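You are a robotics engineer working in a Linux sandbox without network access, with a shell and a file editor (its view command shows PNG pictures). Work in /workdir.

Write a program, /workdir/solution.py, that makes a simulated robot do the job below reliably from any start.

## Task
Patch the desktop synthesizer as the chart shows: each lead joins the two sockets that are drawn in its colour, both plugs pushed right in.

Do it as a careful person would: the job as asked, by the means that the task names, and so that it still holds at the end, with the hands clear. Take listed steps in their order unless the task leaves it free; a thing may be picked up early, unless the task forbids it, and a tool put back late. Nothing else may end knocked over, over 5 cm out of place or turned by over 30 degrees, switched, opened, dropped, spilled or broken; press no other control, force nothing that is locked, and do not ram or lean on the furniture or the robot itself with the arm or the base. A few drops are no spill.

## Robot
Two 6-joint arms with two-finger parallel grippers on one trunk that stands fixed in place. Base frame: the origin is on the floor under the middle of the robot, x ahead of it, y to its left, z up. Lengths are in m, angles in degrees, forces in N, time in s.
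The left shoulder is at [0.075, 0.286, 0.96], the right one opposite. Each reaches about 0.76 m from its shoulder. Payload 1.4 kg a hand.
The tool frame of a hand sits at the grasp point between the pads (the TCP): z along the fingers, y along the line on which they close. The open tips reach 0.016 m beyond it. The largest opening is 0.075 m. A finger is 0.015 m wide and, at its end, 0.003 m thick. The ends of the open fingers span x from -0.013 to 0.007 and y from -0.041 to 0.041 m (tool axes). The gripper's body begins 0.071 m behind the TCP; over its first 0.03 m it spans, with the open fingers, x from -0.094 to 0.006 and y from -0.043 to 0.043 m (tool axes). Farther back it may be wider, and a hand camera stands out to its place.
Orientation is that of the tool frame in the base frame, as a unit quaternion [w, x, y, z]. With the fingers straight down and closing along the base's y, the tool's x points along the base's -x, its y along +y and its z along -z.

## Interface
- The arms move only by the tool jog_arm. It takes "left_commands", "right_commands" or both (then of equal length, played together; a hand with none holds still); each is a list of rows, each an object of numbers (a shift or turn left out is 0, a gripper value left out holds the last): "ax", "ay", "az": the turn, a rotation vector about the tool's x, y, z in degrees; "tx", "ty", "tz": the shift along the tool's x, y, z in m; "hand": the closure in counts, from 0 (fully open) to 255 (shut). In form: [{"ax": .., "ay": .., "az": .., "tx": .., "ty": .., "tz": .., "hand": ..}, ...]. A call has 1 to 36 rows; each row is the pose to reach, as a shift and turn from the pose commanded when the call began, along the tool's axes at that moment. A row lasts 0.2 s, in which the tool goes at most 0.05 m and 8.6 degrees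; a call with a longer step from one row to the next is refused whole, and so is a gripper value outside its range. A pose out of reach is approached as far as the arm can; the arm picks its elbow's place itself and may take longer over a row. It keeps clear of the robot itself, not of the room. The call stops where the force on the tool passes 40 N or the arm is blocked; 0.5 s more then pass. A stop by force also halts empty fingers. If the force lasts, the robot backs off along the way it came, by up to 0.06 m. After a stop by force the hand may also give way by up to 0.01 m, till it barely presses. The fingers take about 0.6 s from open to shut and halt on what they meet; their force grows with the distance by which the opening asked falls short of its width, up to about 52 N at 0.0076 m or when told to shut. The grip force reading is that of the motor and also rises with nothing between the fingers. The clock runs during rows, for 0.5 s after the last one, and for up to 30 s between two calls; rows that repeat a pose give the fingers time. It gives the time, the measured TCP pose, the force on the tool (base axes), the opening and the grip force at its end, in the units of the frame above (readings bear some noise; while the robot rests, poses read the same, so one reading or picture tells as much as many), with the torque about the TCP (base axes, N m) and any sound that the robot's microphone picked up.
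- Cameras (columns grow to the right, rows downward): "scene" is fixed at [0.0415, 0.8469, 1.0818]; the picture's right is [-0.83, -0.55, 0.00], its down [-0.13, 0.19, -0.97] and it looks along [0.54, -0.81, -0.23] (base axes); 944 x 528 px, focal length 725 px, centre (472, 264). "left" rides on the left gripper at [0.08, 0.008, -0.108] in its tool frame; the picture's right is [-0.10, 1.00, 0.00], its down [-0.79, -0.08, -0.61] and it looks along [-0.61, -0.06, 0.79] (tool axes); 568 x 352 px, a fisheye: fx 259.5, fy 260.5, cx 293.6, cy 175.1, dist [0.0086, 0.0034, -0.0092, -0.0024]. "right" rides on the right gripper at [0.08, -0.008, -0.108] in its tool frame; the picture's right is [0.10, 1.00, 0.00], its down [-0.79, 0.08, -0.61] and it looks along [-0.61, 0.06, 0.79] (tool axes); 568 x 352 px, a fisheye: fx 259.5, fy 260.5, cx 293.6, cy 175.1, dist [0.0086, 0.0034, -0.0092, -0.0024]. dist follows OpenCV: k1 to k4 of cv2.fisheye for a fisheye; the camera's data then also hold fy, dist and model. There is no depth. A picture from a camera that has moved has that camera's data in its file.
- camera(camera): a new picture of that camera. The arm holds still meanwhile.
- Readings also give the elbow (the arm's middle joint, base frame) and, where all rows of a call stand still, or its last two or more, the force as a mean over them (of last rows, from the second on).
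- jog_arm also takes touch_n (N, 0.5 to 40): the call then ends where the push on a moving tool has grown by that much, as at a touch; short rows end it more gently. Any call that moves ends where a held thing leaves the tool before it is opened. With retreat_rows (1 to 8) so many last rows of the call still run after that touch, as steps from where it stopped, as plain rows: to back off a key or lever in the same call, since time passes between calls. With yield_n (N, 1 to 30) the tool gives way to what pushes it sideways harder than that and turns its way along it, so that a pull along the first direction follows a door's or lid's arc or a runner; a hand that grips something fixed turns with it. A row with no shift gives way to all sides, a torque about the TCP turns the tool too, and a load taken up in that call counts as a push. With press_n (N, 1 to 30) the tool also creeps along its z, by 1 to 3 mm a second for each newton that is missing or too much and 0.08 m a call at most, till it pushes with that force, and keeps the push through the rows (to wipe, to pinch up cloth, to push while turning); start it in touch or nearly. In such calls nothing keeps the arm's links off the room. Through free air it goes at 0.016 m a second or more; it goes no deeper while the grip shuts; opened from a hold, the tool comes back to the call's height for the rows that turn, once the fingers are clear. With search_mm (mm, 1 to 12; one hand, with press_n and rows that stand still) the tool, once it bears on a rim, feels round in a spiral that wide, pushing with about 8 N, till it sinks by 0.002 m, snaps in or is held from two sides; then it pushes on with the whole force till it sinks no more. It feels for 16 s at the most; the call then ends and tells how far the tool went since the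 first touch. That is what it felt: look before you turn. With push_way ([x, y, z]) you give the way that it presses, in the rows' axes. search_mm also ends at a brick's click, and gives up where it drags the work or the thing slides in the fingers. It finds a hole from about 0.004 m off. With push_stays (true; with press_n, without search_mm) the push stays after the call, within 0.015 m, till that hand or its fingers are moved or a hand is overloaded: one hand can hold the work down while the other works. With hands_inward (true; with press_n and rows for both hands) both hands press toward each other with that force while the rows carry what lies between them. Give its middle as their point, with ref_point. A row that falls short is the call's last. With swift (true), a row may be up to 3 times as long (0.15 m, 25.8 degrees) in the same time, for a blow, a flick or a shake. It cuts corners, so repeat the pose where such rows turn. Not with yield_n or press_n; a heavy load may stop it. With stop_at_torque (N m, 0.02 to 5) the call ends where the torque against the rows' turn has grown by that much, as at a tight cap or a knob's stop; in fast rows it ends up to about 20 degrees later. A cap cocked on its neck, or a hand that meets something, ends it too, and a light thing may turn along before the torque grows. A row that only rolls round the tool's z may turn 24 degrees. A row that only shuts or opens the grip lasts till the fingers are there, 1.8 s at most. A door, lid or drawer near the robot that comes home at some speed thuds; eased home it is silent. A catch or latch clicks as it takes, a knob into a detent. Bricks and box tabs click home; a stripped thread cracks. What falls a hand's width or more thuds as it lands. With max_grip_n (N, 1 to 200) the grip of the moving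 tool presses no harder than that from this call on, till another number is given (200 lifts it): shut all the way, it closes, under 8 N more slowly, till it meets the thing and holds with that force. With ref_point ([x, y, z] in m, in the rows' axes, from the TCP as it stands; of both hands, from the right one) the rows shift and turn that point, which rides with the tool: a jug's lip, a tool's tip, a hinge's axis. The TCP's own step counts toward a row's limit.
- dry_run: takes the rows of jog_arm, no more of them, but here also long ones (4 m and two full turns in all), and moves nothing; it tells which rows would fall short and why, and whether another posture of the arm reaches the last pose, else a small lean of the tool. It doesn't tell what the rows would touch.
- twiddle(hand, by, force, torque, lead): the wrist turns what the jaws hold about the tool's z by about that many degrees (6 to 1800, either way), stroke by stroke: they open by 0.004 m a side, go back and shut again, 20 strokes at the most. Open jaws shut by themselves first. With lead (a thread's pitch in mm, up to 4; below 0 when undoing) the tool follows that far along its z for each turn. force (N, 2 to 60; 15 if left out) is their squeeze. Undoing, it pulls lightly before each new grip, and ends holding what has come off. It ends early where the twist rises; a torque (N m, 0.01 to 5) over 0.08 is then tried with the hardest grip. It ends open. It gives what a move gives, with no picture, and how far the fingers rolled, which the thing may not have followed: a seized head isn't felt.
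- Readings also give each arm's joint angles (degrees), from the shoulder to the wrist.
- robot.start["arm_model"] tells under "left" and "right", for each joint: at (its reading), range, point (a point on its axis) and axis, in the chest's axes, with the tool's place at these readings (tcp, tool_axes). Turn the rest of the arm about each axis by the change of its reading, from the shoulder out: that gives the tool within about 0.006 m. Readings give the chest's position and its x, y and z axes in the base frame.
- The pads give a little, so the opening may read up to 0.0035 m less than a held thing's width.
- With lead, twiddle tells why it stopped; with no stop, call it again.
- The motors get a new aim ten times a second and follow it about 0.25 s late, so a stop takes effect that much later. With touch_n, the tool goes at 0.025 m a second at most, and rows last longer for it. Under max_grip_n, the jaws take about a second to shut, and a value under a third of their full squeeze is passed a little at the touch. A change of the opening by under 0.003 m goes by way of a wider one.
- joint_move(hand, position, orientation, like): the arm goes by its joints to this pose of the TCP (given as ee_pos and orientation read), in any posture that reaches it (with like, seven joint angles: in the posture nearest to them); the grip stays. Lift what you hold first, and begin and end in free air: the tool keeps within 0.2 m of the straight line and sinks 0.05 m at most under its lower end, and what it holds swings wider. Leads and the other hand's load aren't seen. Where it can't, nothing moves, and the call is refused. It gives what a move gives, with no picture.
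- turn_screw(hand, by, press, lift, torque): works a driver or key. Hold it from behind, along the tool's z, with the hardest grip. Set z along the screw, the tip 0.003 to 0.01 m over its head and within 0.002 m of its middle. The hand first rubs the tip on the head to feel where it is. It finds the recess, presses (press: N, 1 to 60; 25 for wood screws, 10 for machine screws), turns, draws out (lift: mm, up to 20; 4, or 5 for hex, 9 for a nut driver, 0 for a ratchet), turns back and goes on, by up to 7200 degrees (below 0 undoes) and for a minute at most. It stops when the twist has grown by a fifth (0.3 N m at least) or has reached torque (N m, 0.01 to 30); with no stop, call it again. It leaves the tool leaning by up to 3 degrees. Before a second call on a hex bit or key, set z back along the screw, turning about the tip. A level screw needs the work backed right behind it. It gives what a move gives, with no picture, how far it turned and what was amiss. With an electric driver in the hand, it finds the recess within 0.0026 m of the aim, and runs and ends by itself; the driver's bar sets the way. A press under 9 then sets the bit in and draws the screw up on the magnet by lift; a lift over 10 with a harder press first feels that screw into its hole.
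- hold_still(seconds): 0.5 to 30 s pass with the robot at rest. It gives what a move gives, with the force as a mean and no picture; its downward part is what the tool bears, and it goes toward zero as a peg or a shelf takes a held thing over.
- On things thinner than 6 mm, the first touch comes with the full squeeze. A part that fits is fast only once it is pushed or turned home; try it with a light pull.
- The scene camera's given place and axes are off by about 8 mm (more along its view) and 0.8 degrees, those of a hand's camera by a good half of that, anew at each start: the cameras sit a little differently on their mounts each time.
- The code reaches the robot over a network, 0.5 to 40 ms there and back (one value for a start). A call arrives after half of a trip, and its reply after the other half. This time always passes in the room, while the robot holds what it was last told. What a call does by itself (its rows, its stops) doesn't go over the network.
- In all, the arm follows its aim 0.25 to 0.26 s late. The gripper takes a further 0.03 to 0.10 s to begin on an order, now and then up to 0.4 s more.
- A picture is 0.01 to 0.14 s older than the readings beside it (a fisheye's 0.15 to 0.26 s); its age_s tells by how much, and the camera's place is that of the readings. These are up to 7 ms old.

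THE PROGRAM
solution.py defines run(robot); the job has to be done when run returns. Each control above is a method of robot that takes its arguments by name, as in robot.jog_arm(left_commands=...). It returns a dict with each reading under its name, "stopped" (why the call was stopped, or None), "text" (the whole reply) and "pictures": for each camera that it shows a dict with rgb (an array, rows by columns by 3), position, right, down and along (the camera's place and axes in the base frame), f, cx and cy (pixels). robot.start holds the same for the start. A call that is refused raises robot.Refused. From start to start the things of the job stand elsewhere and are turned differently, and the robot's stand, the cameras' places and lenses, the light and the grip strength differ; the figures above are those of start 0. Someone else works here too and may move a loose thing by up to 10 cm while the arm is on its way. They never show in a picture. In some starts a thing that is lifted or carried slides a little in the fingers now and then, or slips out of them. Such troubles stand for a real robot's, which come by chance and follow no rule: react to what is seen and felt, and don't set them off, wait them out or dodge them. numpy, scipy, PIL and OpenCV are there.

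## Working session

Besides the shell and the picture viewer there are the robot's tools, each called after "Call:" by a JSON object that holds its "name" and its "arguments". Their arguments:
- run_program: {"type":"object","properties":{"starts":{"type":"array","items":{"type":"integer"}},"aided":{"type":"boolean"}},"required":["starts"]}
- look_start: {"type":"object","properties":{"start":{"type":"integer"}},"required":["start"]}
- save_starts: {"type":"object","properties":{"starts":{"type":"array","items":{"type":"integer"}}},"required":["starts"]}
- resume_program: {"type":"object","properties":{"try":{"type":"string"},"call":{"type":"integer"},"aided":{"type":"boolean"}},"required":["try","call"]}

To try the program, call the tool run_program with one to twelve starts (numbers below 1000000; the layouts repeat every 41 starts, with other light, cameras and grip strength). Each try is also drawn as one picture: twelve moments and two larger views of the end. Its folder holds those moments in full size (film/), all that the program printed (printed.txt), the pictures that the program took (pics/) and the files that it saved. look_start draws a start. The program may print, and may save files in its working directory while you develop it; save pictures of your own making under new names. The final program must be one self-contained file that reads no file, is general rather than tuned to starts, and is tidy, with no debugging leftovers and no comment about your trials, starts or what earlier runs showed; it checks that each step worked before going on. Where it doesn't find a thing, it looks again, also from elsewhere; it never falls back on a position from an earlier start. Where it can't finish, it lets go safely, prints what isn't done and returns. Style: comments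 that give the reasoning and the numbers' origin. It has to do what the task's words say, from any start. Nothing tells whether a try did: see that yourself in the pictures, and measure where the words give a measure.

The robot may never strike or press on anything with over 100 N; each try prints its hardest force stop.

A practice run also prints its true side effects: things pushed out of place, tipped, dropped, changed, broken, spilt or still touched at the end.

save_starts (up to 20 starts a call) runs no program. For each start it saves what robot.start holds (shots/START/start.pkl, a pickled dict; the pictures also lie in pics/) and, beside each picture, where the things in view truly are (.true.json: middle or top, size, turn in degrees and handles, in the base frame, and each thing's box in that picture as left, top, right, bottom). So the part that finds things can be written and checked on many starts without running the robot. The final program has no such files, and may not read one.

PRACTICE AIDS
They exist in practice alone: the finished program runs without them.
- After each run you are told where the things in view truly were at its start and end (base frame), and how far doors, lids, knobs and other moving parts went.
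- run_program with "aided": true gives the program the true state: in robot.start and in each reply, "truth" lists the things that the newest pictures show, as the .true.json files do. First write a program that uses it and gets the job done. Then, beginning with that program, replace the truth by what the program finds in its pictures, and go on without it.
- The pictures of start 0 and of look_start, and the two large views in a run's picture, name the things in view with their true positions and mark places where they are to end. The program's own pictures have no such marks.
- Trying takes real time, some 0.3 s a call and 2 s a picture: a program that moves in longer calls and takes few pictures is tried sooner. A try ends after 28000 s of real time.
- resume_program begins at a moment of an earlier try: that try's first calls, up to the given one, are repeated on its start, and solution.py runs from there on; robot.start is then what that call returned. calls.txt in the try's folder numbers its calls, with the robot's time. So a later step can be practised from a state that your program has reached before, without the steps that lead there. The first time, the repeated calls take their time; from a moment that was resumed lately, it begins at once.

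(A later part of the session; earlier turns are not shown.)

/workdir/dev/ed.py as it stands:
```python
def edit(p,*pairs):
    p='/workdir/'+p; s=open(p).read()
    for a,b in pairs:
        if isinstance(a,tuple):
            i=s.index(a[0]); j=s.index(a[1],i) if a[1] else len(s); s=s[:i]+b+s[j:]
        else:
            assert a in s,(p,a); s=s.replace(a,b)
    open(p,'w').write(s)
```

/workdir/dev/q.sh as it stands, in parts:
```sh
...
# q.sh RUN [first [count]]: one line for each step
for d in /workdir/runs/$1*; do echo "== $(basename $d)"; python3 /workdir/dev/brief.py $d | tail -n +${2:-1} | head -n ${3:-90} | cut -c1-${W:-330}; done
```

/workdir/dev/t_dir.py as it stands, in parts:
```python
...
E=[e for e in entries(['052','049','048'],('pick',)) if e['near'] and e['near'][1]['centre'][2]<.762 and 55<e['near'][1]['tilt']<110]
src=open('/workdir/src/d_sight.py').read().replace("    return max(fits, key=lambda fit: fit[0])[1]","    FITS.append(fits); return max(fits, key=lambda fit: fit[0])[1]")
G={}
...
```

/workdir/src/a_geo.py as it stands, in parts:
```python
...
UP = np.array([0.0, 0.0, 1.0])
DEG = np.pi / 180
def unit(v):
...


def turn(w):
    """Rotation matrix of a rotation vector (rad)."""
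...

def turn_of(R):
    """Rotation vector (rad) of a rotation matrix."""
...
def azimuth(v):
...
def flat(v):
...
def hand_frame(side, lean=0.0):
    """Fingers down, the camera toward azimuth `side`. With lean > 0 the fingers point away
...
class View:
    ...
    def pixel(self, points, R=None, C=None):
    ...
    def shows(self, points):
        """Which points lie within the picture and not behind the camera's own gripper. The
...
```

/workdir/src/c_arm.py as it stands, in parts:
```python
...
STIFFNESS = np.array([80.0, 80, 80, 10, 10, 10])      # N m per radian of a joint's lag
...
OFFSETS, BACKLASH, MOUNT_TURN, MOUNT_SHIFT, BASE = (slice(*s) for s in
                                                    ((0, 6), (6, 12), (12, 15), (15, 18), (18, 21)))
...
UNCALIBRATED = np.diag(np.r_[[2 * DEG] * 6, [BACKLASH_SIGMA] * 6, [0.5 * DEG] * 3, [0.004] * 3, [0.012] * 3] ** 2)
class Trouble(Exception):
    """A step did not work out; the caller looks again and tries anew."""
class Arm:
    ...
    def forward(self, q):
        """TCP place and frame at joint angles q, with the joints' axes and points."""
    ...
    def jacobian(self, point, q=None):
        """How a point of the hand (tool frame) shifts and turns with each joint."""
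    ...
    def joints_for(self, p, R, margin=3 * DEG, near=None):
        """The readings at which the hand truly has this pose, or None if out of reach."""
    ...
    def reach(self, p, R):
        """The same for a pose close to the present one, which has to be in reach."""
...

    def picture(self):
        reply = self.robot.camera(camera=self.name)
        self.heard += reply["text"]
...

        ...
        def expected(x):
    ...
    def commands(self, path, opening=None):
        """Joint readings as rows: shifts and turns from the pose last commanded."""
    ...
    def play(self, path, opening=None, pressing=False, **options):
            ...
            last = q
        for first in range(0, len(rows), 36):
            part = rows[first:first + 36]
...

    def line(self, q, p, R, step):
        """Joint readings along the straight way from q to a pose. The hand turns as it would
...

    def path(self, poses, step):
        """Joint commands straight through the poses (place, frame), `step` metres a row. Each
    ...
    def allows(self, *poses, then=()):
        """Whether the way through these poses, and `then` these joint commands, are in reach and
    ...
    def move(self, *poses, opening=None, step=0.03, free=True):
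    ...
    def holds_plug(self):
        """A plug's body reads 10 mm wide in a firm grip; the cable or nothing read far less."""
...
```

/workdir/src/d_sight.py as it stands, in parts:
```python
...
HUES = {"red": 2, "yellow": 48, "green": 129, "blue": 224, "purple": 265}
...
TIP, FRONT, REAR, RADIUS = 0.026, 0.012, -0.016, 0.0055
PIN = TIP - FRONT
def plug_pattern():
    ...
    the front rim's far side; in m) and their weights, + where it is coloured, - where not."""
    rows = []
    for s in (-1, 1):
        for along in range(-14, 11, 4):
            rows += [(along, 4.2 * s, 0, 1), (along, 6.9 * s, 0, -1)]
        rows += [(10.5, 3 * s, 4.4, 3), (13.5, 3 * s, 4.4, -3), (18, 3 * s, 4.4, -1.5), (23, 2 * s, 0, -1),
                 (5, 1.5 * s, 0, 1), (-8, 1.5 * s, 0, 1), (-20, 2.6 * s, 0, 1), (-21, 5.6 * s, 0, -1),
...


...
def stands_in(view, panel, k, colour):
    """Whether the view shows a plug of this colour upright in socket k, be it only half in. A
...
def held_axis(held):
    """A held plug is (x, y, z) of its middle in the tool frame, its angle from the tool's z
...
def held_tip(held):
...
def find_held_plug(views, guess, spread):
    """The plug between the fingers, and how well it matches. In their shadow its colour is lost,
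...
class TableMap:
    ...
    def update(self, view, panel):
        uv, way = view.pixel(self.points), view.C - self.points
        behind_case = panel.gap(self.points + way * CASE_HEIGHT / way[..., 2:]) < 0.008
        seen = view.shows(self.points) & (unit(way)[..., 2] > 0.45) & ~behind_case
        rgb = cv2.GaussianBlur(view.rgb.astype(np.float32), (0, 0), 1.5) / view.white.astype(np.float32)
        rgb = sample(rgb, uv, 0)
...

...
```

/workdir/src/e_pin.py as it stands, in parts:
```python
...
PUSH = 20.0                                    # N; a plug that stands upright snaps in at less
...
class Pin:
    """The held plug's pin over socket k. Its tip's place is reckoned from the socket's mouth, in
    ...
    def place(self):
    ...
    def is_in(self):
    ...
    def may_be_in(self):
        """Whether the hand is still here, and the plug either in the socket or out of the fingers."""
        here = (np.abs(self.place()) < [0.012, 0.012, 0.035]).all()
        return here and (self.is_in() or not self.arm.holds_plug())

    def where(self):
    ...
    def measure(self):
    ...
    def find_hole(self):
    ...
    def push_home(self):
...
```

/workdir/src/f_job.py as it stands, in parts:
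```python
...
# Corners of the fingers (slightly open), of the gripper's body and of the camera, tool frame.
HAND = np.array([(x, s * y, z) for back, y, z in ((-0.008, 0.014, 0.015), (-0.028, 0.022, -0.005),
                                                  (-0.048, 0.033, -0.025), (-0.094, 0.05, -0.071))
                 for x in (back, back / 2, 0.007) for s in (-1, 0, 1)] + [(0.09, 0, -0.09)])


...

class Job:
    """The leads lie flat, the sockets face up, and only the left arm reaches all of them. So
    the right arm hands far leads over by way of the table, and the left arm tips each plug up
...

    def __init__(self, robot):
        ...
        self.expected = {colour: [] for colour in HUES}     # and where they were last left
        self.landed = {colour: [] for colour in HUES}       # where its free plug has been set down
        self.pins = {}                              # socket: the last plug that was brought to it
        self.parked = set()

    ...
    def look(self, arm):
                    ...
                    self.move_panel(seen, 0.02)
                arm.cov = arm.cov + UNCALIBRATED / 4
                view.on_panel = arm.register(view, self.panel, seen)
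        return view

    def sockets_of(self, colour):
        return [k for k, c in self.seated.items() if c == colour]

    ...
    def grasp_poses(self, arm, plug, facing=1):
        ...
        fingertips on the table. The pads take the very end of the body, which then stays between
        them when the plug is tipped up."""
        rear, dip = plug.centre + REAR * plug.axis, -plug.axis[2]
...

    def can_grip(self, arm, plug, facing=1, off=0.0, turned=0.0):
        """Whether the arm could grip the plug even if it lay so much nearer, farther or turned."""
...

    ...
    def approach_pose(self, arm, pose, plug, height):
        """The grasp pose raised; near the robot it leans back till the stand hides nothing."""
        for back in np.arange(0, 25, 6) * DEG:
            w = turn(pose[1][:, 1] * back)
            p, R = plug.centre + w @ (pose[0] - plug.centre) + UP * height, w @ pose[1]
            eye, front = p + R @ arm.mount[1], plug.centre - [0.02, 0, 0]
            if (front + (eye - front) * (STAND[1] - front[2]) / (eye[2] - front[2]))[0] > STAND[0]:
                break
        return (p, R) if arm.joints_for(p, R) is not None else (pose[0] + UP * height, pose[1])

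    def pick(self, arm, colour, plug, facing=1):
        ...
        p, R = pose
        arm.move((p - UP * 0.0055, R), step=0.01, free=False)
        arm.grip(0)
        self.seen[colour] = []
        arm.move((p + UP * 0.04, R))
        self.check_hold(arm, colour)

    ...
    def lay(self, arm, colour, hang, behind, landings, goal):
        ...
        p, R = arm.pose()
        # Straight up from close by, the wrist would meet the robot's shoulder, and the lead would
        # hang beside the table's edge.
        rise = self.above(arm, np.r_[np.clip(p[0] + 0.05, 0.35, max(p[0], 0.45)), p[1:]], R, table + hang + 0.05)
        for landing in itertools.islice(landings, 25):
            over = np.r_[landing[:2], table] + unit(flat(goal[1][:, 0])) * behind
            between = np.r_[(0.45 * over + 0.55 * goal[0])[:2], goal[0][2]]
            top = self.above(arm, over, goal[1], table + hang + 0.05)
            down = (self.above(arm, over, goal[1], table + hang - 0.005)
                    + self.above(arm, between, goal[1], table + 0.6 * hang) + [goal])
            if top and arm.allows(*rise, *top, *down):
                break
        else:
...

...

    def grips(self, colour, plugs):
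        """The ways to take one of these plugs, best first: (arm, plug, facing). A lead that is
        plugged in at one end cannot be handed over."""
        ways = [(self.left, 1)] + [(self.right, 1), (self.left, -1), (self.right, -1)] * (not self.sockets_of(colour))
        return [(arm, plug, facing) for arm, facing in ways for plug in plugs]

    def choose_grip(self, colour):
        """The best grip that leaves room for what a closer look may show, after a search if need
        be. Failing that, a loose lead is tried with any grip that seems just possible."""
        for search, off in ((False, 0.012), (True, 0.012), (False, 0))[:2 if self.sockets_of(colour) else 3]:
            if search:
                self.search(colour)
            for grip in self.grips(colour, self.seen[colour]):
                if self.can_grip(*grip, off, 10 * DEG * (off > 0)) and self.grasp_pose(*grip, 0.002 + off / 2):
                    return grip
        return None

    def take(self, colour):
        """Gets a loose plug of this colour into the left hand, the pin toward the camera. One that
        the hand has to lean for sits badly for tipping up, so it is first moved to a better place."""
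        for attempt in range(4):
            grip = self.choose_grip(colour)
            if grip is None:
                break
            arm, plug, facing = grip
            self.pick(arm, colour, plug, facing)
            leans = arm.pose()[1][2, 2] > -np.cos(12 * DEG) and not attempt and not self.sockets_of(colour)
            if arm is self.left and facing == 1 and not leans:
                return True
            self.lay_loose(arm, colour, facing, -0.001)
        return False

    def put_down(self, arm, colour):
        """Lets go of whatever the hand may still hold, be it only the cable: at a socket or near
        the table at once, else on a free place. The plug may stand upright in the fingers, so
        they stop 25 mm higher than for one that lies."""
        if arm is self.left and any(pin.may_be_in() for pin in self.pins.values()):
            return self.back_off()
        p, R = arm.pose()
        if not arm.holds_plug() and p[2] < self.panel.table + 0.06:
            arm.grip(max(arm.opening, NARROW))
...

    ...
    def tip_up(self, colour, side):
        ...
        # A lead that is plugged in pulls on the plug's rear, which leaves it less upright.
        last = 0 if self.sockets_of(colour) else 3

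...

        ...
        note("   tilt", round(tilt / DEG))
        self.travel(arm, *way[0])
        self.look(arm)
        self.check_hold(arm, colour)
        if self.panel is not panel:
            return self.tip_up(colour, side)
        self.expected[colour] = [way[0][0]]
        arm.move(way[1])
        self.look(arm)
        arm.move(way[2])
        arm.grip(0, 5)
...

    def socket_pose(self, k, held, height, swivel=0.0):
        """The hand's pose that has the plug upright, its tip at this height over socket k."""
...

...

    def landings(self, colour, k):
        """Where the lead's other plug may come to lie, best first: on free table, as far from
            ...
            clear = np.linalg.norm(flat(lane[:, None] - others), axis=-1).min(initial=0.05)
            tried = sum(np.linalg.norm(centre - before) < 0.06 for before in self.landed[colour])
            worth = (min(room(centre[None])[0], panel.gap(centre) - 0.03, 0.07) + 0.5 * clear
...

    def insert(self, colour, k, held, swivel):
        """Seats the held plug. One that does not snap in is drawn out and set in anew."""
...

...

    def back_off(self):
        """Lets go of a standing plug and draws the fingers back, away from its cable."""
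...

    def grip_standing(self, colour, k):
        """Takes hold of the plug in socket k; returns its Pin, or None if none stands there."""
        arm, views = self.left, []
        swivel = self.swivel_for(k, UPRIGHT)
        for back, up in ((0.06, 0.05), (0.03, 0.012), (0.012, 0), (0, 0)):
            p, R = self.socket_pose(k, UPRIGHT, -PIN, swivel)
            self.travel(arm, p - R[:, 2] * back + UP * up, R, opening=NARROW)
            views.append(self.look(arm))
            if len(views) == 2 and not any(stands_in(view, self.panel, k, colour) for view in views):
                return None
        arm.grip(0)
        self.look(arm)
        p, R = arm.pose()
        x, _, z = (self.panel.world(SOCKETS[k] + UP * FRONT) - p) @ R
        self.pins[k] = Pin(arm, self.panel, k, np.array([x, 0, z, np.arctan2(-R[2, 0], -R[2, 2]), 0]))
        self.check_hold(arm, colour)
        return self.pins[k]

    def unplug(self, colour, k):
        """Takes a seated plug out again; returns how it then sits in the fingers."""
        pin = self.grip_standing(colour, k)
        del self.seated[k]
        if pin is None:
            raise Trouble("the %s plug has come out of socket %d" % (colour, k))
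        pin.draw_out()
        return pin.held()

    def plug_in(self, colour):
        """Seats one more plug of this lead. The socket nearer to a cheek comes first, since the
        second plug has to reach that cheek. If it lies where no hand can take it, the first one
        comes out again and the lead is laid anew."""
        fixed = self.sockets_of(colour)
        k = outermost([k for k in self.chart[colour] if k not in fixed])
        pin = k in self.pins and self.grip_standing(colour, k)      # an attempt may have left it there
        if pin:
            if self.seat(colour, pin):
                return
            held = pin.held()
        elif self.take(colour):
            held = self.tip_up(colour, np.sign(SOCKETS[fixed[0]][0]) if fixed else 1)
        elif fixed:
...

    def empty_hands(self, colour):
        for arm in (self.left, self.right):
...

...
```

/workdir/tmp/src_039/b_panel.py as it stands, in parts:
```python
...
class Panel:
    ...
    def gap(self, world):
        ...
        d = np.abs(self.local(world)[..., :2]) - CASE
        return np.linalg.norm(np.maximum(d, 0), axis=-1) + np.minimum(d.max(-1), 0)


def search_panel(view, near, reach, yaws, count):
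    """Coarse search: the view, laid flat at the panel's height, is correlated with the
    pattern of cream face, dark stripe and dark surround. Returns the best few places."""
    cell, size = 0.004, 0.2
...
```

```bash
cd /workdir; cp -r src tmp/src_056; cat > tmp/e1.py <<'EOF'
import sys; sys.path.insert(0,'/workdir/dev')
from ed import edit
edit('src/b_panel.py',
("""        return np.linalg.norm(np.maximum(d, 0), axis=-1) + np.minimum(d.max(-1), 0)
""","""        return np.linalg.norm(np.maximum(d, 0), axis=-1) + np.minimum(d.max(-1), 0)

    def hides(self, points, eye, margin=0.0):
        \"\"\"Whether the case stands between points on the table and an eye above them.\"\"\"
        return self.gap(meet_level(points, eye, self.centre[2])) < margin
"""))
edit('src/d_sight.py',
("""        uv, way = view.pixel(self.points), view.C - self.points
        behind_case = panel.gap(self.points + way * CASE_HEIGHT / way[..., 2:]) < 0.008
        seen = view.shows(self.points) & (unit(way)[..., 2] > 0.45) & ~behind_case
""","""        uv, steep = view.pixel(self.points), unit(view.C - self.points)[..., 2] > 0.45
        seen = view.shows(self.points) & steep & ~panel.hides(self.points, view.C, 0.008)
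"""))
edit('src/c_arm.py',
("""    def picture(self):
""","""    def doubt(self, lasting):
        \"\"\"Widens the calibration's spread: of all of it, or of what holds near this posture only.\"\"\"
        if lasting:
            self.cov += UNCALIBRATED / 4
        else:
            self.cov[BACKLASH, BACKLASH] += np.eye(6) * DEG ** 2

    def picture(self):
"""),
("""        rows = []
        for q in path:
            p, R = self.forward(q)[:2]
            values = np.r_[(p - p0) @ R0, turn_of(R0.T @ R) / DEG].tolist()
""","""        rows, turned = [], np.zeros(3)
        for q in path:
            p, R = self.forward(q)[:2]
            before, turned = turned, turn_of(R0.T @ R)
            if np.linalg.norm(turned - before) > np.pi:      # it goes on past half a turn
                turned = turned - 2 * np.pi * unit(turned)
            values = np.r_[(p - p0) @ R0, turned / DEG].tolist()
"""),
(("        for first in range(0, len(rows), 36):","    def line(self"),'''        while rows:
            # In a long call, the rows' turns would grow faster than the hand's.
            count = 1 + sum(np.abs(q - self.aim).max() < 110 * DEG for q in rows[:35])
            part, rows = [self.aim] + rows[:count], rows[count:]
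            try:
                reply = self.robot.jog_arm(**self.commands(part[1:], opening), **options)
            except self.robot.Refused as why:
                raise Trouble("a move of the %s arm was refused: %s" % (self.name, why)) from None
            self.take(reply, pressing)
            self.heard += reply["text"]
            self.aim, missed = part[-1], 0.0
            short = re.search(r"out of reach.*?row (\\d+).*?short by ([\\d.]+) m", reply["text"])
            if short:      # the call has ended on the way to that row
                a, b = part[int(short[1]) - 1], part[int(short[1])]
                step = np.linalg.norm(self.forward(b)[0] - self.forward(a)[0])
                self.aim = b + (a - b) * min(float(short[2]) / (step + 1e-6), 1)
                missed = np.linalg.norm(self.forward(part[-1])[0] - self.forward(self.q)[0])
            if reply["stopped"]:
                self.aim = self.q.copy()
            if reply["stopped"] or missed > 0.02:
                if pressing:
                    return
                raise Trouble("the %s arm was stopped: %s" % (self.name, reply["stopped"] or "out of reach"))

'''))
edit('src/e_pin.py',
("""        here = (np.abs(self.place()) < [0.012, 0.012, 0.035]).all()
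        return here and (self.is_in() or not self.arm.holds_plug())
""","""        return np.linalg.norm(self.place()) < 0.04 and (self.is_in() or not self.arm.holds_plug())
"""))
edit('src/f_job.py',
("""HAND = np.array([(x, s * y, z) for back, y, z in ((-0.008, 0.014, 0.015), (-0.028, 0.022, -0.005),
                                                  (-0.048, 0.033, -0.025), (-0.094, 0.05, -0.071))
                 for x in (back, back / 2, 0.007) for s in (-1, 0, 1)] + [(0.09, 0, -0.09)])
""","""HAND = np.array([(x, s * y, z) for back, y, z in ((-0.008, 0.014, 0.015), (-0.028, 0.022, -0.005), (-0.038, 0.028, -0.015),
                                                  (-0.048, 0.033, -0.025), (-0.094, 0.05, -0.071))
                 for x in (back, back / 2, 0.007) for s in (-1, 0, 1)] + [(0.09, 0, -0.09)])
FINGERTIPS = np.array([(x, s * 0.0085, 0.016) for x in (-0.008, 0.007) for s in (-1, 1)])      # shut on a plug
"""),
("""class Job:
""",'''def upward(R):
    """The steepest way up that keeps a thing in the middle between the open fingers."""
    return unit(UP - R[2, 1] * R[:, 1])


class Job:
'''),
("""        self.landed = {colour: [] for colour in HUES}       # where its free plug has been set down
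        self.pins = {}                              # socket: the last plug that was brought to it
""","""        self.landed, self.missed = [], []           # of the lead in work: landings tried, grips that failed
        self.pin, self.visited = None, set()        # the last plug that was at a socket; all such sockets
"""),
("""                arm.cov = arm.cov + UNCALIBRATED / 4
""","""                # A corner of the panel tells too little to change the calibration for good.
                arm.doubt(lasting=view.shows(seen.world(EDGE_POINTS)).mean() > 0.4)
"""),
("""    def sockets_of(self, colour):
""","""    def look_holding(self, colour):
        \"\"\"A look with a plug in the left hand, which checks the hold and the hand's place.\"\"\"
        panel, view = self.panel, self.look(self.left)
        self.check_hold(self.left, colour)
        if view.on_panel is False and self.panel is panel:
            raise Trouble("the panel is not where it should be")
        return view

    def sockets_of(self, colour):
"""),
(("        them when the plug is tipped up.\"\"\"","    def can_grip"),'''        them when the plug is tipped up. Beside the case, the hand may roll away from it."""
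        rear, front, dip = plug.centre + REAR * plug.axis, plug.centre + FRONT * plug.axis, -plug.axis[2]
        ground = plug.centre[2] - RADIUS - max(FRONT * dip, TIP * dip - 0.004)
        x = -0.006 if facing > 0 else 0.012
        rolls = (0, 12, -12, 22, -22) if self.panel.gap(plug.centre) < 0.06 else (0,)
        for roll, lean in itertools.product(rolls, (0, -8, 8, -16, 16, -24, 24)):
            R = turn(plug.axis * roll * DEG) @ hand_frame(azimuth(plug.axis * facing), lean * DEG)
            z = (rear[2] - ground + (FINGERTIPS @ R[2]).min() - R[2, 0] * x) / R[2, 2]
            p = rear - R @ [x, 0, z]
            if (p[0] > 0.2 and self.hand_is_clear(p + UP * 0.004, R)
                    and not self.panel.hides(front, p + R @ arm.mount[1] + UP * 0.008)
                    and all(arm.joints_for(p + UP * h, R, 4 * DEG) is not None for h in (0, 0.06))):
                yield p, R

'''),
("""        for back in np.arange(0, 25, 6) * DEG:
            w = turn(pose[1][:, 1] * back)
            p, R = plug.centre + w @ (pose[0] - plug.centre) + UP * height, w @ pose[1]
            eye, front = p + R @ arm.mount[1], plug.centre - [0.02, 0, 0]
            if (front + (eye - front) * (STAND[1] - front[2]) / (eye[2] - front[2]))[0] > STAND[0]:
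                break
        return (p, R) if arm.joints_for(p, R) is not None else (pose[0] + UP * height, pose[1])
""","""        rise = upward(pose[1]) * height
        for back in np.arange(0, 25, 6) * DEG:
            w = turn(pose[1][:, 1] * back)
            p, R = plug.centre + w @ (pose[0] - plug.centre) + rise, w @ pose[1]
            if meet_level(plug.centre - [0.02, 0, 0], p + R @ arm.mount[1], STAND[1])[0] > STAND[0]:
                break
        return (p, R) if arm.joints_for(p, R) is not None else (pose[0] + rise, pose[1])
"""),
("arm.move((p - UP * 0.0055, R), step=0.01, free=False)","arm.move((p - upward(R) * 0.0055, R), step=0.01, free=False)"),
("        arm.move((p + UP * 0.04, R))\n        self.check_hold","        arm.move((p + upward(R) * 0.04, R))\n        self.check_hold"),
(("        # Straight up from close by, the wrist would","            if top and arm.allows"),'''        # Straight up from close by, the wrist would meet the robot's shoulder, and the lead would
        # hang beside the table's edge.
        p[0] = np.clip(p[0] + 0.05, 0.35, max(p[0], 0.45))
        # From 0.39 m up, the free plug also clears the loops of the leads that are plugged in.
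        for landing, level in ((at, h) for at in itertools.islice(landings, 25) for h in (0.39, hang + 0.05)):
            over = np.r_[landing[:2], table] + unit(flat(goal[1][:, 0])) * behind
            between = np.r_[(0.45 * over + 0.55 * goal[0])[:2], goal[0][2]]
            rise, top = self.above(arm, p, R, table + level), self.above(arm, over, goal[1], table + level)
            down = (self.above(arm, over, goal[1], table + hang - 0.005)
                    + self.above(arm, between, goal[1], table + 0.6 * hang) + [goal])
'''),
(("    def grips(self, colour, plugs):","    def put_down"),'''    def grips(self, colour, plugs):
        """The ways to take one of these plugs, best first: (arm, plug, facing). A lead that is
        plugged in at one end cannot be handed over, and no way is tried more than twice."""
        def misses(grip):
            return sum(grip[::2] == old[::2] and np.linalg.norm(grip[1].centre - old[1].centre) < 0.04
                       for old in self.missed)

        ways = [(self.left, 1)] + [(self.right, 1), (self.left, -1), (self.right, -1)] * (not self.sockets_of(colour))
        grips = [(arm, plug, facing) for arm, facing in ways for plug in plugs]
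        return [grip for grip in sorted(grips, key=misses) if misses(grip) < 2]

    def choose_grip(self, colour):
        """The best grip that leaves room for what a closer look may show, after a search if need
        be. Failing that, any grip that seems just possible."""
        for search, off in ((False, 0.012), (True, 0.012), (False, 0)):
            if search:
                self.search(colour)
            for grip in self.grips(colour, self.seen[colour]):
                if self.can_grip(*grip, off, 10 * DEG * (off > 0)) and self.grasp_pose(*grip, 0.002 + off / 2):
                    return grip
        return None

    def take(self, colour):
        """Gets a loose plug of this colour into the left hand, the pin toward the camera. One that
        the hand has to lean for sits badly for tipping up, so it is first moved to a better place."""
        for attempt in range(4):
            grip = self.choose_grip(colour)
            if grip is None:
                break
            arm, plug, facing = grip
            self.missed.append(grip)        # until it has worked
            self.pick(arm, colour, plug, facing)
            self.missed = []
            leans = arm.pose()[1][2, 2] > -np.cos(11 * DEG) and not attempt and not self.sockets_of(colour)
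            if arm is self.left and facing == 1 and not leans:
                return True
            self.lay_loose(arm, colour, facing, -0.001)
        return False

'''),
("if arm is self.left and any(pin.may_be_in() for pin in self.pins.values()):","if arm is self.left and self.pin and self.pin.may_be_in():"),
("last = 0 if self.sockets_of(colour) else 3","last = 0 if self.sockets_of(colour) else 5"),
("""        self.travel(arm, *way[0])
        self.look(arm)
        self.check_hold(arm, colour)
        if self.panel is not panel:
            return self.tip_up(colour, side)
        self.expected[colour] = [way[0][0]]
        arm.move(way[1])
        self.look(arm)
""","""        self.expected[colour] = [way[0][0]] + self.expected[colour][:1]
        for pose in way[:2]:
            self.travel(arm, *pose)
            self.look_holding(colour)
            if self.panel is not panel:
                return self.tip_up(colour, side)
"""),
(("    def socket_pose(self","    def landings"),'''    def socket_pose(self, k, held, height, attitude):
        """The hand's pose that has the plug's tip at this height over socket k. The attitude is
        how far the hand turns about the upright plug, and how far both then lean."""
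        R = hand_frame(self.panel.yaw - np.pi / 2 + attitude[0], held[3])
        R = turn(np.cross(R @ held_axis(held), -UP)) @ R @ turn([0, -attitude[1], 0])
        return self.panel.world(SOCKETS[k] + UP * height) - R @ held_tip(held), R

    def attitude_for(self, k, held):
        """The hand's attitude at socket k. Near the robot the camera has to go aside, since even
        the command that makes the push must keep off the stand, if possible with 2 cm and 4 degrees
        to spare. Far out, the wrist may not bend enough to hold the plug quite upright."""
        arm = self.left
        wishes = ((7, 1, 0), (4, 1, 0), (4, 0.5, 0), (4, 0, 0), (4, 0, 4), (4, 0, 8))
        for (margin, spare, lean), swivel in itertools.product(wishes, (0, 20, -20, 40, -40, 60, -60, 80, -80)):
            attitude = swivel * DEG, lean * DEG
            p, R = self.socket_pose(k, held, -PIN, attitude)
            q = arm.joints_for(p, R, margin * DEG)
            if q is not None and arm.joints_for(*self.socket_pose(k, held, 0.06, attitude)) is not None:
                J = arm.jacobian(held_tip(held), q)
                q = q + np.linalg.solve(J, spare * np.r_[-0.02, 0, 0, -4 * DEG * R[:, 1]])
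                push = -UP * 1.15 * PUSH @ J[:3] / STIFFNESS
                if arm.allows(*self.route(arm, p, R), then=[q + push / 2, q + push]):
                    return attitude
        raise Trouble("socket %d is out of reach" % k)

'''),
("for before in self.landed[colour])","for before in self.landed)"),
(("    def insert(self","    def back_off"),'''    def insert(self, colour, k, held, attitude):
        """Seats the held plug. One that does not snap in is drawn out and set in anew."""
        arm = self.left
        self.expected[colour] = self.expected[colour][-1:] + [self.panel.world(SOCKETS[k])]
        for _ in range(4):
            panel, views = self.panel, []
            for height in (0.055, 0.03):
                self.travel(arm, *self.socket_pose(k, held, height, attitude))
                views.append(self.look_holding(colour))
            if self.panel is panel:
                # It may have slid in the fingers on the way.
                held, match = find_held_plug(views, held, SPREAD * [0.8, 1, 0.8, 0.3, 1])
                if match < 0.27:
                    raise Trouble("the %s plug has turned in the fingers" % colour)
                arm.move(self.socket_pose(k, held, 0.025, attitude))
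                self.pin, arm.heard = Pin(arm, panel, k, held), ""
                self.visited.add(k)
                self.pin.measure()
                self.pin.find_hole()
                if self.seat(colour):
                    return
                held = self.pin.held()
            attitude = self.attitude_for(k, held)
        raise Trouble("the %s plug does not hold in socket %d" % (colour, k))

    def seat(self, colour):
        """Pushes the plug home and lets go of it, or draws it out if it does not snap in."""
        if not self.pin.push_home():
            self.pin.draw_out()
            return False
        self.seated[self.pin.k] = colour
        self.back_off()
        return True

'''),
(("    def grip_standing(self","    def empty_hands"),'''    def grip_standing(self, colour, k):
        """Takes hold of the plug in socket k; returns whether one stands there."""
        arm, views = self.left, []
        attitude = self.attitude_for(k, UPRIGHT)
        for back, up in ((0.06, 0.05), (0.03, 0.012), (0.012, 0), (0, 0)):
            p, R = self.socket_pose(k, UPRIGHT, -PIN, attitude)
            self.travel(arm, p - R[:, 2] * back + UP * up, R, opening=NARROW)
            views.append(self.look(arm))
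            if len(views) == 2 and not any(stands_in(view, self.panel, k, colour) for view in views):
                return False
        arm.grip(0)
        self.look(arm)
        p, R = arm.pose()
        x, _, z = (self.panel.world(SOCKETS[k] + UP * FRONT) - p) @ R
        self.pin = Pin(arm, self.panel, k, np.array([x, 0, z, np.arctan2(-R[2, 0], -R[2, 2]), 0]))
        self.check_hold(arm, colour)
        return True

    def unplug(self, colour, k):
        """Takes a seated plug out again; returns how it then sits in the fingers."""
        stands = self.grip_standing(colour, k)
        del self.seated[k]
        if not stands:
            raise Trouble("the %s plug has come out of socket %d" % (colour, k))
        self.pin.draw_out()
        self.missed = []
        return self.pin.held()

    def plug_in(self, colour):
        """Seats one more plug of this lead. The socket nearer to a cheek comes first, since the
        second plug has to reach that cheek. If it lies where no hand can take it, the first one
        comes out again and the lead is laid anew; every other time, it is begun afresh."""
        fixed = self.sockets_of(colour)
        k = outermost([k for k in self.chart[colour] if k not in fixed])
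        if k in self.visited and self.grip_standing(colour, k):      # an attempt has left it there
            if self.seat(colour):
                return
            held = self.pin.held()
        elif self.take(colour):
            held = self.tip_up(colour, np.sign(SOCKETS[fixed[0]][0]) if fixed else 1)
        elif fixed:
            k = fixed.pop()
            held = self.unplug(colour, k)
            if len(self.landed) % 2 == 0:
                return self.empty_hands(colour)
        else:
            raise Trouble("no %s plug found that can be gripped" % colour)
        attitude = self.attitude_for(k, held)
        if not fixed:
            landings = (laid.centre for laid in self.landings(colour, k))
            goal = self.socket_pose(k, held, 0.055, attitude)
            self.landed.append(self.lay(self.left, colour, 0.25, 0.08, landings, goal))
        self.insert(colour, k, held, attitude)

    def patch(self, colour):
        """Works on one lead until both its plugs are seated, or for ten attempts."""
        self.landed, self.missed = [], []
        for _ in range(10):
            if len(self.sockets_of(colour)) == 2:
                return
            try:
                self.plug_in(colour)
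            except Trouble:
                self.empty_hands(colour)

'''))
EOF
python3 tmp/e1.py; sed -n 1,60p src/a_geo.py; grep -n "def ground_grid" -A8 src/a_geo.py
```

```text
import contextlib
import itertools

import cv2
import numpy as np

# ---------------------------------------------------------------- geometry

UP = np.array([0.0, 0.0, 1.0])
DEG = np.pi / 180


def unit(v):
    return v / (np.linalg.norm(v, axis=-1, keepdims=True) + 1e-12)


def turn(w):
    """Rotation matrix of a rotation vector (rad)."""
    return cv2.Rodrigues(np.asarray(w, float))[0]


def turn_of(R):
    """Rotation vector (rad) of a rotation matrix."""
    v = np.array([R[2, 1] - R[1, 2], R[0, 2] - R[2, 0], R[1, 0] - R[0, 1]]) / 2
    s, c = np.linalg.norm(v), (np.trace(R) - 1) / 2
    if s < 1e-6 and c < 0:
        return cv2.Rodrigues(R)[0].ravel()
    return v * (np.arctan2(s, c) / s if s > 1e-12 else 1)


def frame(columns):
    """The rotation nearest to three rounded axes."""
    u, _, v = np.linalg.svd(np.array(columns, float).T)
    return u @ v


def quat_frame(q):
    q = unit(np.array(q, float))
    return turn(unit(q[1:]) * 2 * np.arctan2(np.linalg.norm(q[1:]), q[0]))


def heading(a):
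    return np.array([np.cos(a), np.sin(a), 0.0])


def azimuth(v):
    return np.arctan2(v[1], v[0])


def wrap(a):
    return (a + np.pi) % (2 * np.pi) - np.pi


def flat(v):
    return v * np.array([1.0, 1.0, 0.0])


def hand_frame(side, lean=0.0):
    """Fingers down, the camera toward azimuth `side`. With lean > 0 the fingers point away
    from the camera's side, which lowers the camera."""
150:def ground_grid(centre, reach, cell):
151-    """Points of a level square round `centre`; columns run along x, rows along y."""
152-    steps = np.arange(-round(reach / cell), round(reach / cell) + 1) * cell
153-    x, y = np.meshgrid(steps, steps)
154-    return centre + np.stack([x, y, 0 * x], -1)
```

```bash
cd /workdir; wc -l src/*.py; cat src/a_geo.py
```

```text
  154 src/a_geo.py
  153 src/b_panel.py
  298 src/c_arm.py
  341 src/d_sight.py
  164 src/e_pin.py
  720 src/f_job.py
 1830 total
import contextlib
import itertools

import cv2
import numpy as np

# ---------------------------------------------------------------- geometry

UP = np.array([0.0, 0.0, 1.0])
DEG = np.pi / 180


def unit(v):
    return v / (np.linalg.norm(v, axis=-1, keepdims=True) + 1e-12)


def turn(w):
    """Rotation matrix of a rotation vector (rad)."""
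    return cv2.Rodrigues(np.asarray(w, float))[0]


def turn_of(R):
    """Rotation vector (rad) of a rotation matrix."""
    v = np.array([R[2, 1] - R[1, 2], R[0, 2] - R[2, 0], R[1, 0] - R[0, 1]]) / 2
    s, c = np.linalg.norm(v), (np.trace(R) - 1) / 2
    if s < 1e-6 and c < 0:
        return cv2.Rodrigues(R)[0].ravel()
    return v * (np.arctan2(s, c) / s if s > 1e-12 else 1)


def frame(columns):
    """The rotation nearest to three rounded axes."""
    u, _, v = np.linalg.svd(np.array(columns, float).T)
    return u @ v


def quat_frame(q):
    q = unit(np.array(q, float))
    return turn(unit(q[1:]) * 2 * np.arctan2(np.linalg.norm(q[1:]), q[0]))


def heading(a):
    return np.array([np.cos(a), np.sin(a), 0.0])


def azimuth(v):
    return np.arctan2(v[1], v[0])


def wrap(a):
    return (a + np.pi) % (2 * np.pi) - np.pi


def flat(v):
    return v * np.array([1.0, 1.0, 0.0])


def hand_frame(side, lean=0.0):
    """Fingers down, the camera toward azimuth `side`. With lean > 0 the fingers point away
    from the camera's side, which lowers the camera."""
    x = heading(side)
    return np.array([x, np.cross(-UP, x), -UP]).T @ turn([0, -lean, 0])


def sample(image, uv, fill=np.nan):
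    """Image values at sub-pixel places (..., 2); `fill` outside the picture."""
    places = np.clip(uv, -99, 9999).astype(np.float32).reshape(-1, uv.shape[-2], 2)
    parts = [cv2.remap(image, places[i:i + 30000], None, cv2.INTER_LINEAR, borderValue=(fill,) * 4)
             for i in range(0, len(places), 30000)]
    return np.concatenate(parts).reshape(uv.shape[:-1] + image.shape[2:])


def peaks(rows):
    """Sub-sample place of each row's maximum, and its value."""
    rows = np.nan_to_num(rows, nan=-9.0)
    i, r = np.clip(rows.argmax(1), 1, rows.shape[1] - 2), np.arange(len(rows))
    a, b, c = rows[r, i - 1], rows[r, i], rows[r, i + 1]
    return i + np.clip(0.5 * (a - c) / np.minimum(a - 2 * b + c, -1e-6), -1, 1), b


def robust_fit(residuals, x, prior_info, scales):
    """Gauss-Newton with a prior at x = 0; residuals beyond the (shrinking) scale lose their
    weight. Returns x and its information matrix."""
    for scale in scales:
        r = residuals(x)
        J = np.stack([(residuals(x + 1e-5 * e) - r) / 1e-5 for e in np.eye(len(x))], 1)
        w = 1 / (scale * (1 + (r / scale) ** 2)) ** 2
        info = J.T @ (J * w[:, None]) + prior_info
        x = x - np.linalg.solve(info, J.T @ (w * r) + prior_info @ x)
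    return x, info


class View:
    """A picture with its lens and its camera's pose (axes R as columns, place C)."""

    def __init__(self, picture):
        self.rgb = np.asarray(picture["rgb"])
        self.f = np.array([picture["f"], picture.get("fy", picture["f"])])
        self.c = np.array([picture["cx"], picture["cy"]])
        self.dist = picture["dist"] if picture.get("model") == "fisheye" else None
        self.R = frame([picture["right"], picture["down"], picture["along"]])
        self.C = np.array(picture["position"], float)
        # The offset of 12 keeps the grain of black parts from looking like contrast.
        self.grey = cv2.cvtColor(self.rgb, cv2.COLOR_RGB2GRAY).astype(np.float32) + 12
        self.log = np.log(self.grey)
        self.white = None                     # the camera's colour for grey
        self.hand = self.opening = None       # of the gripper that carries the camera

    def _bend(self, angle):
        k, t = self.dist, np.minimum(angle * angle, 1.8)
        return 1 + t * (k[0] + t * (k[1] + t * (k[2] + t * k[3])))

    def pixel(self, points, R=None, C=None):
        X = (points - (self.C if C is None else C)) @ (self.R if R is None else R)
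        if self.dist is None:
            return self.c + self.f * X[..., :2] / np.maximum(X[..., 2:], 1e-3)
        r = np.hypot(X[..., 0], X[..., 1]) + 1e-12
        angle = np.arctan2(r, X[..., 2])
        return self.c + self.f * X[..., :2] * (angle * self._bend(angle) / r)[..., None]

    def ray(self, uv):
        m = (np.asarray(uv, float) - self.c) / self.f
        if self.dist is None:
            return unit(np.concatenate([m, np.ones_like(m[..., :1])], -1)) @ self.R.T
        angle = bent = np.linalg.norm(m, axis=-1, keepdims=True)
        for _ in range(4):
            angle = bent / self._bend(angle)
        return np.concatenate([unit(m) * np.sin(angle), np.cos(angle)], -1) @ self.R.T

    def shows(self, points):
        """Which points lie within the picture and not behind the camera's own gripper. The
        fingers' faces toward it lie at x = 0.007 and widen by 0.7 mm for each mm from the tip."""
        uv = np.abs(self.pixel(points) - self.c)
        inside = (uv < self.c - 7).all(-1)
        if self.hand is None:
            return inside
        p, R = self.hand
        eye, far = (self.C - p) @ R, (points - p) @ R
        share = (eye[0] - 0.007) / np.maximum(eye[0] - far[..., 0], 1e-6)
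        _, y, z = np.moveaxis(eye + share[..., None] * (far - eye), -1, 0)
        beside = np.abs(y) - self.opening / 2
        finger = (z < 0.02) & (beside > -0.004) & (beside < 0.02 - 0.7 * z)
        return inside & (np.linalg.norm(uv, axis=-1) < 265) & ~((share < 1) & (finger | (z < -0.04)))

    def on_level(self, uv, z):
        d = self.ray(uv)
        return self.C + d * ((z - self.C[2]) / np.minimum(d[..., 2:], -1e-3))


def ground_grid(centre, reach, cell):
    """Points of a level square round `centre`; columns run along x, rows along y."""
    steps = np.arange(-round(reach / cell), round(reach / cell) + 1) * cell
    x, y = np.meshgrid(steps, steps)
    return centre + np.stack([x, y, 0 * x], -1)
```

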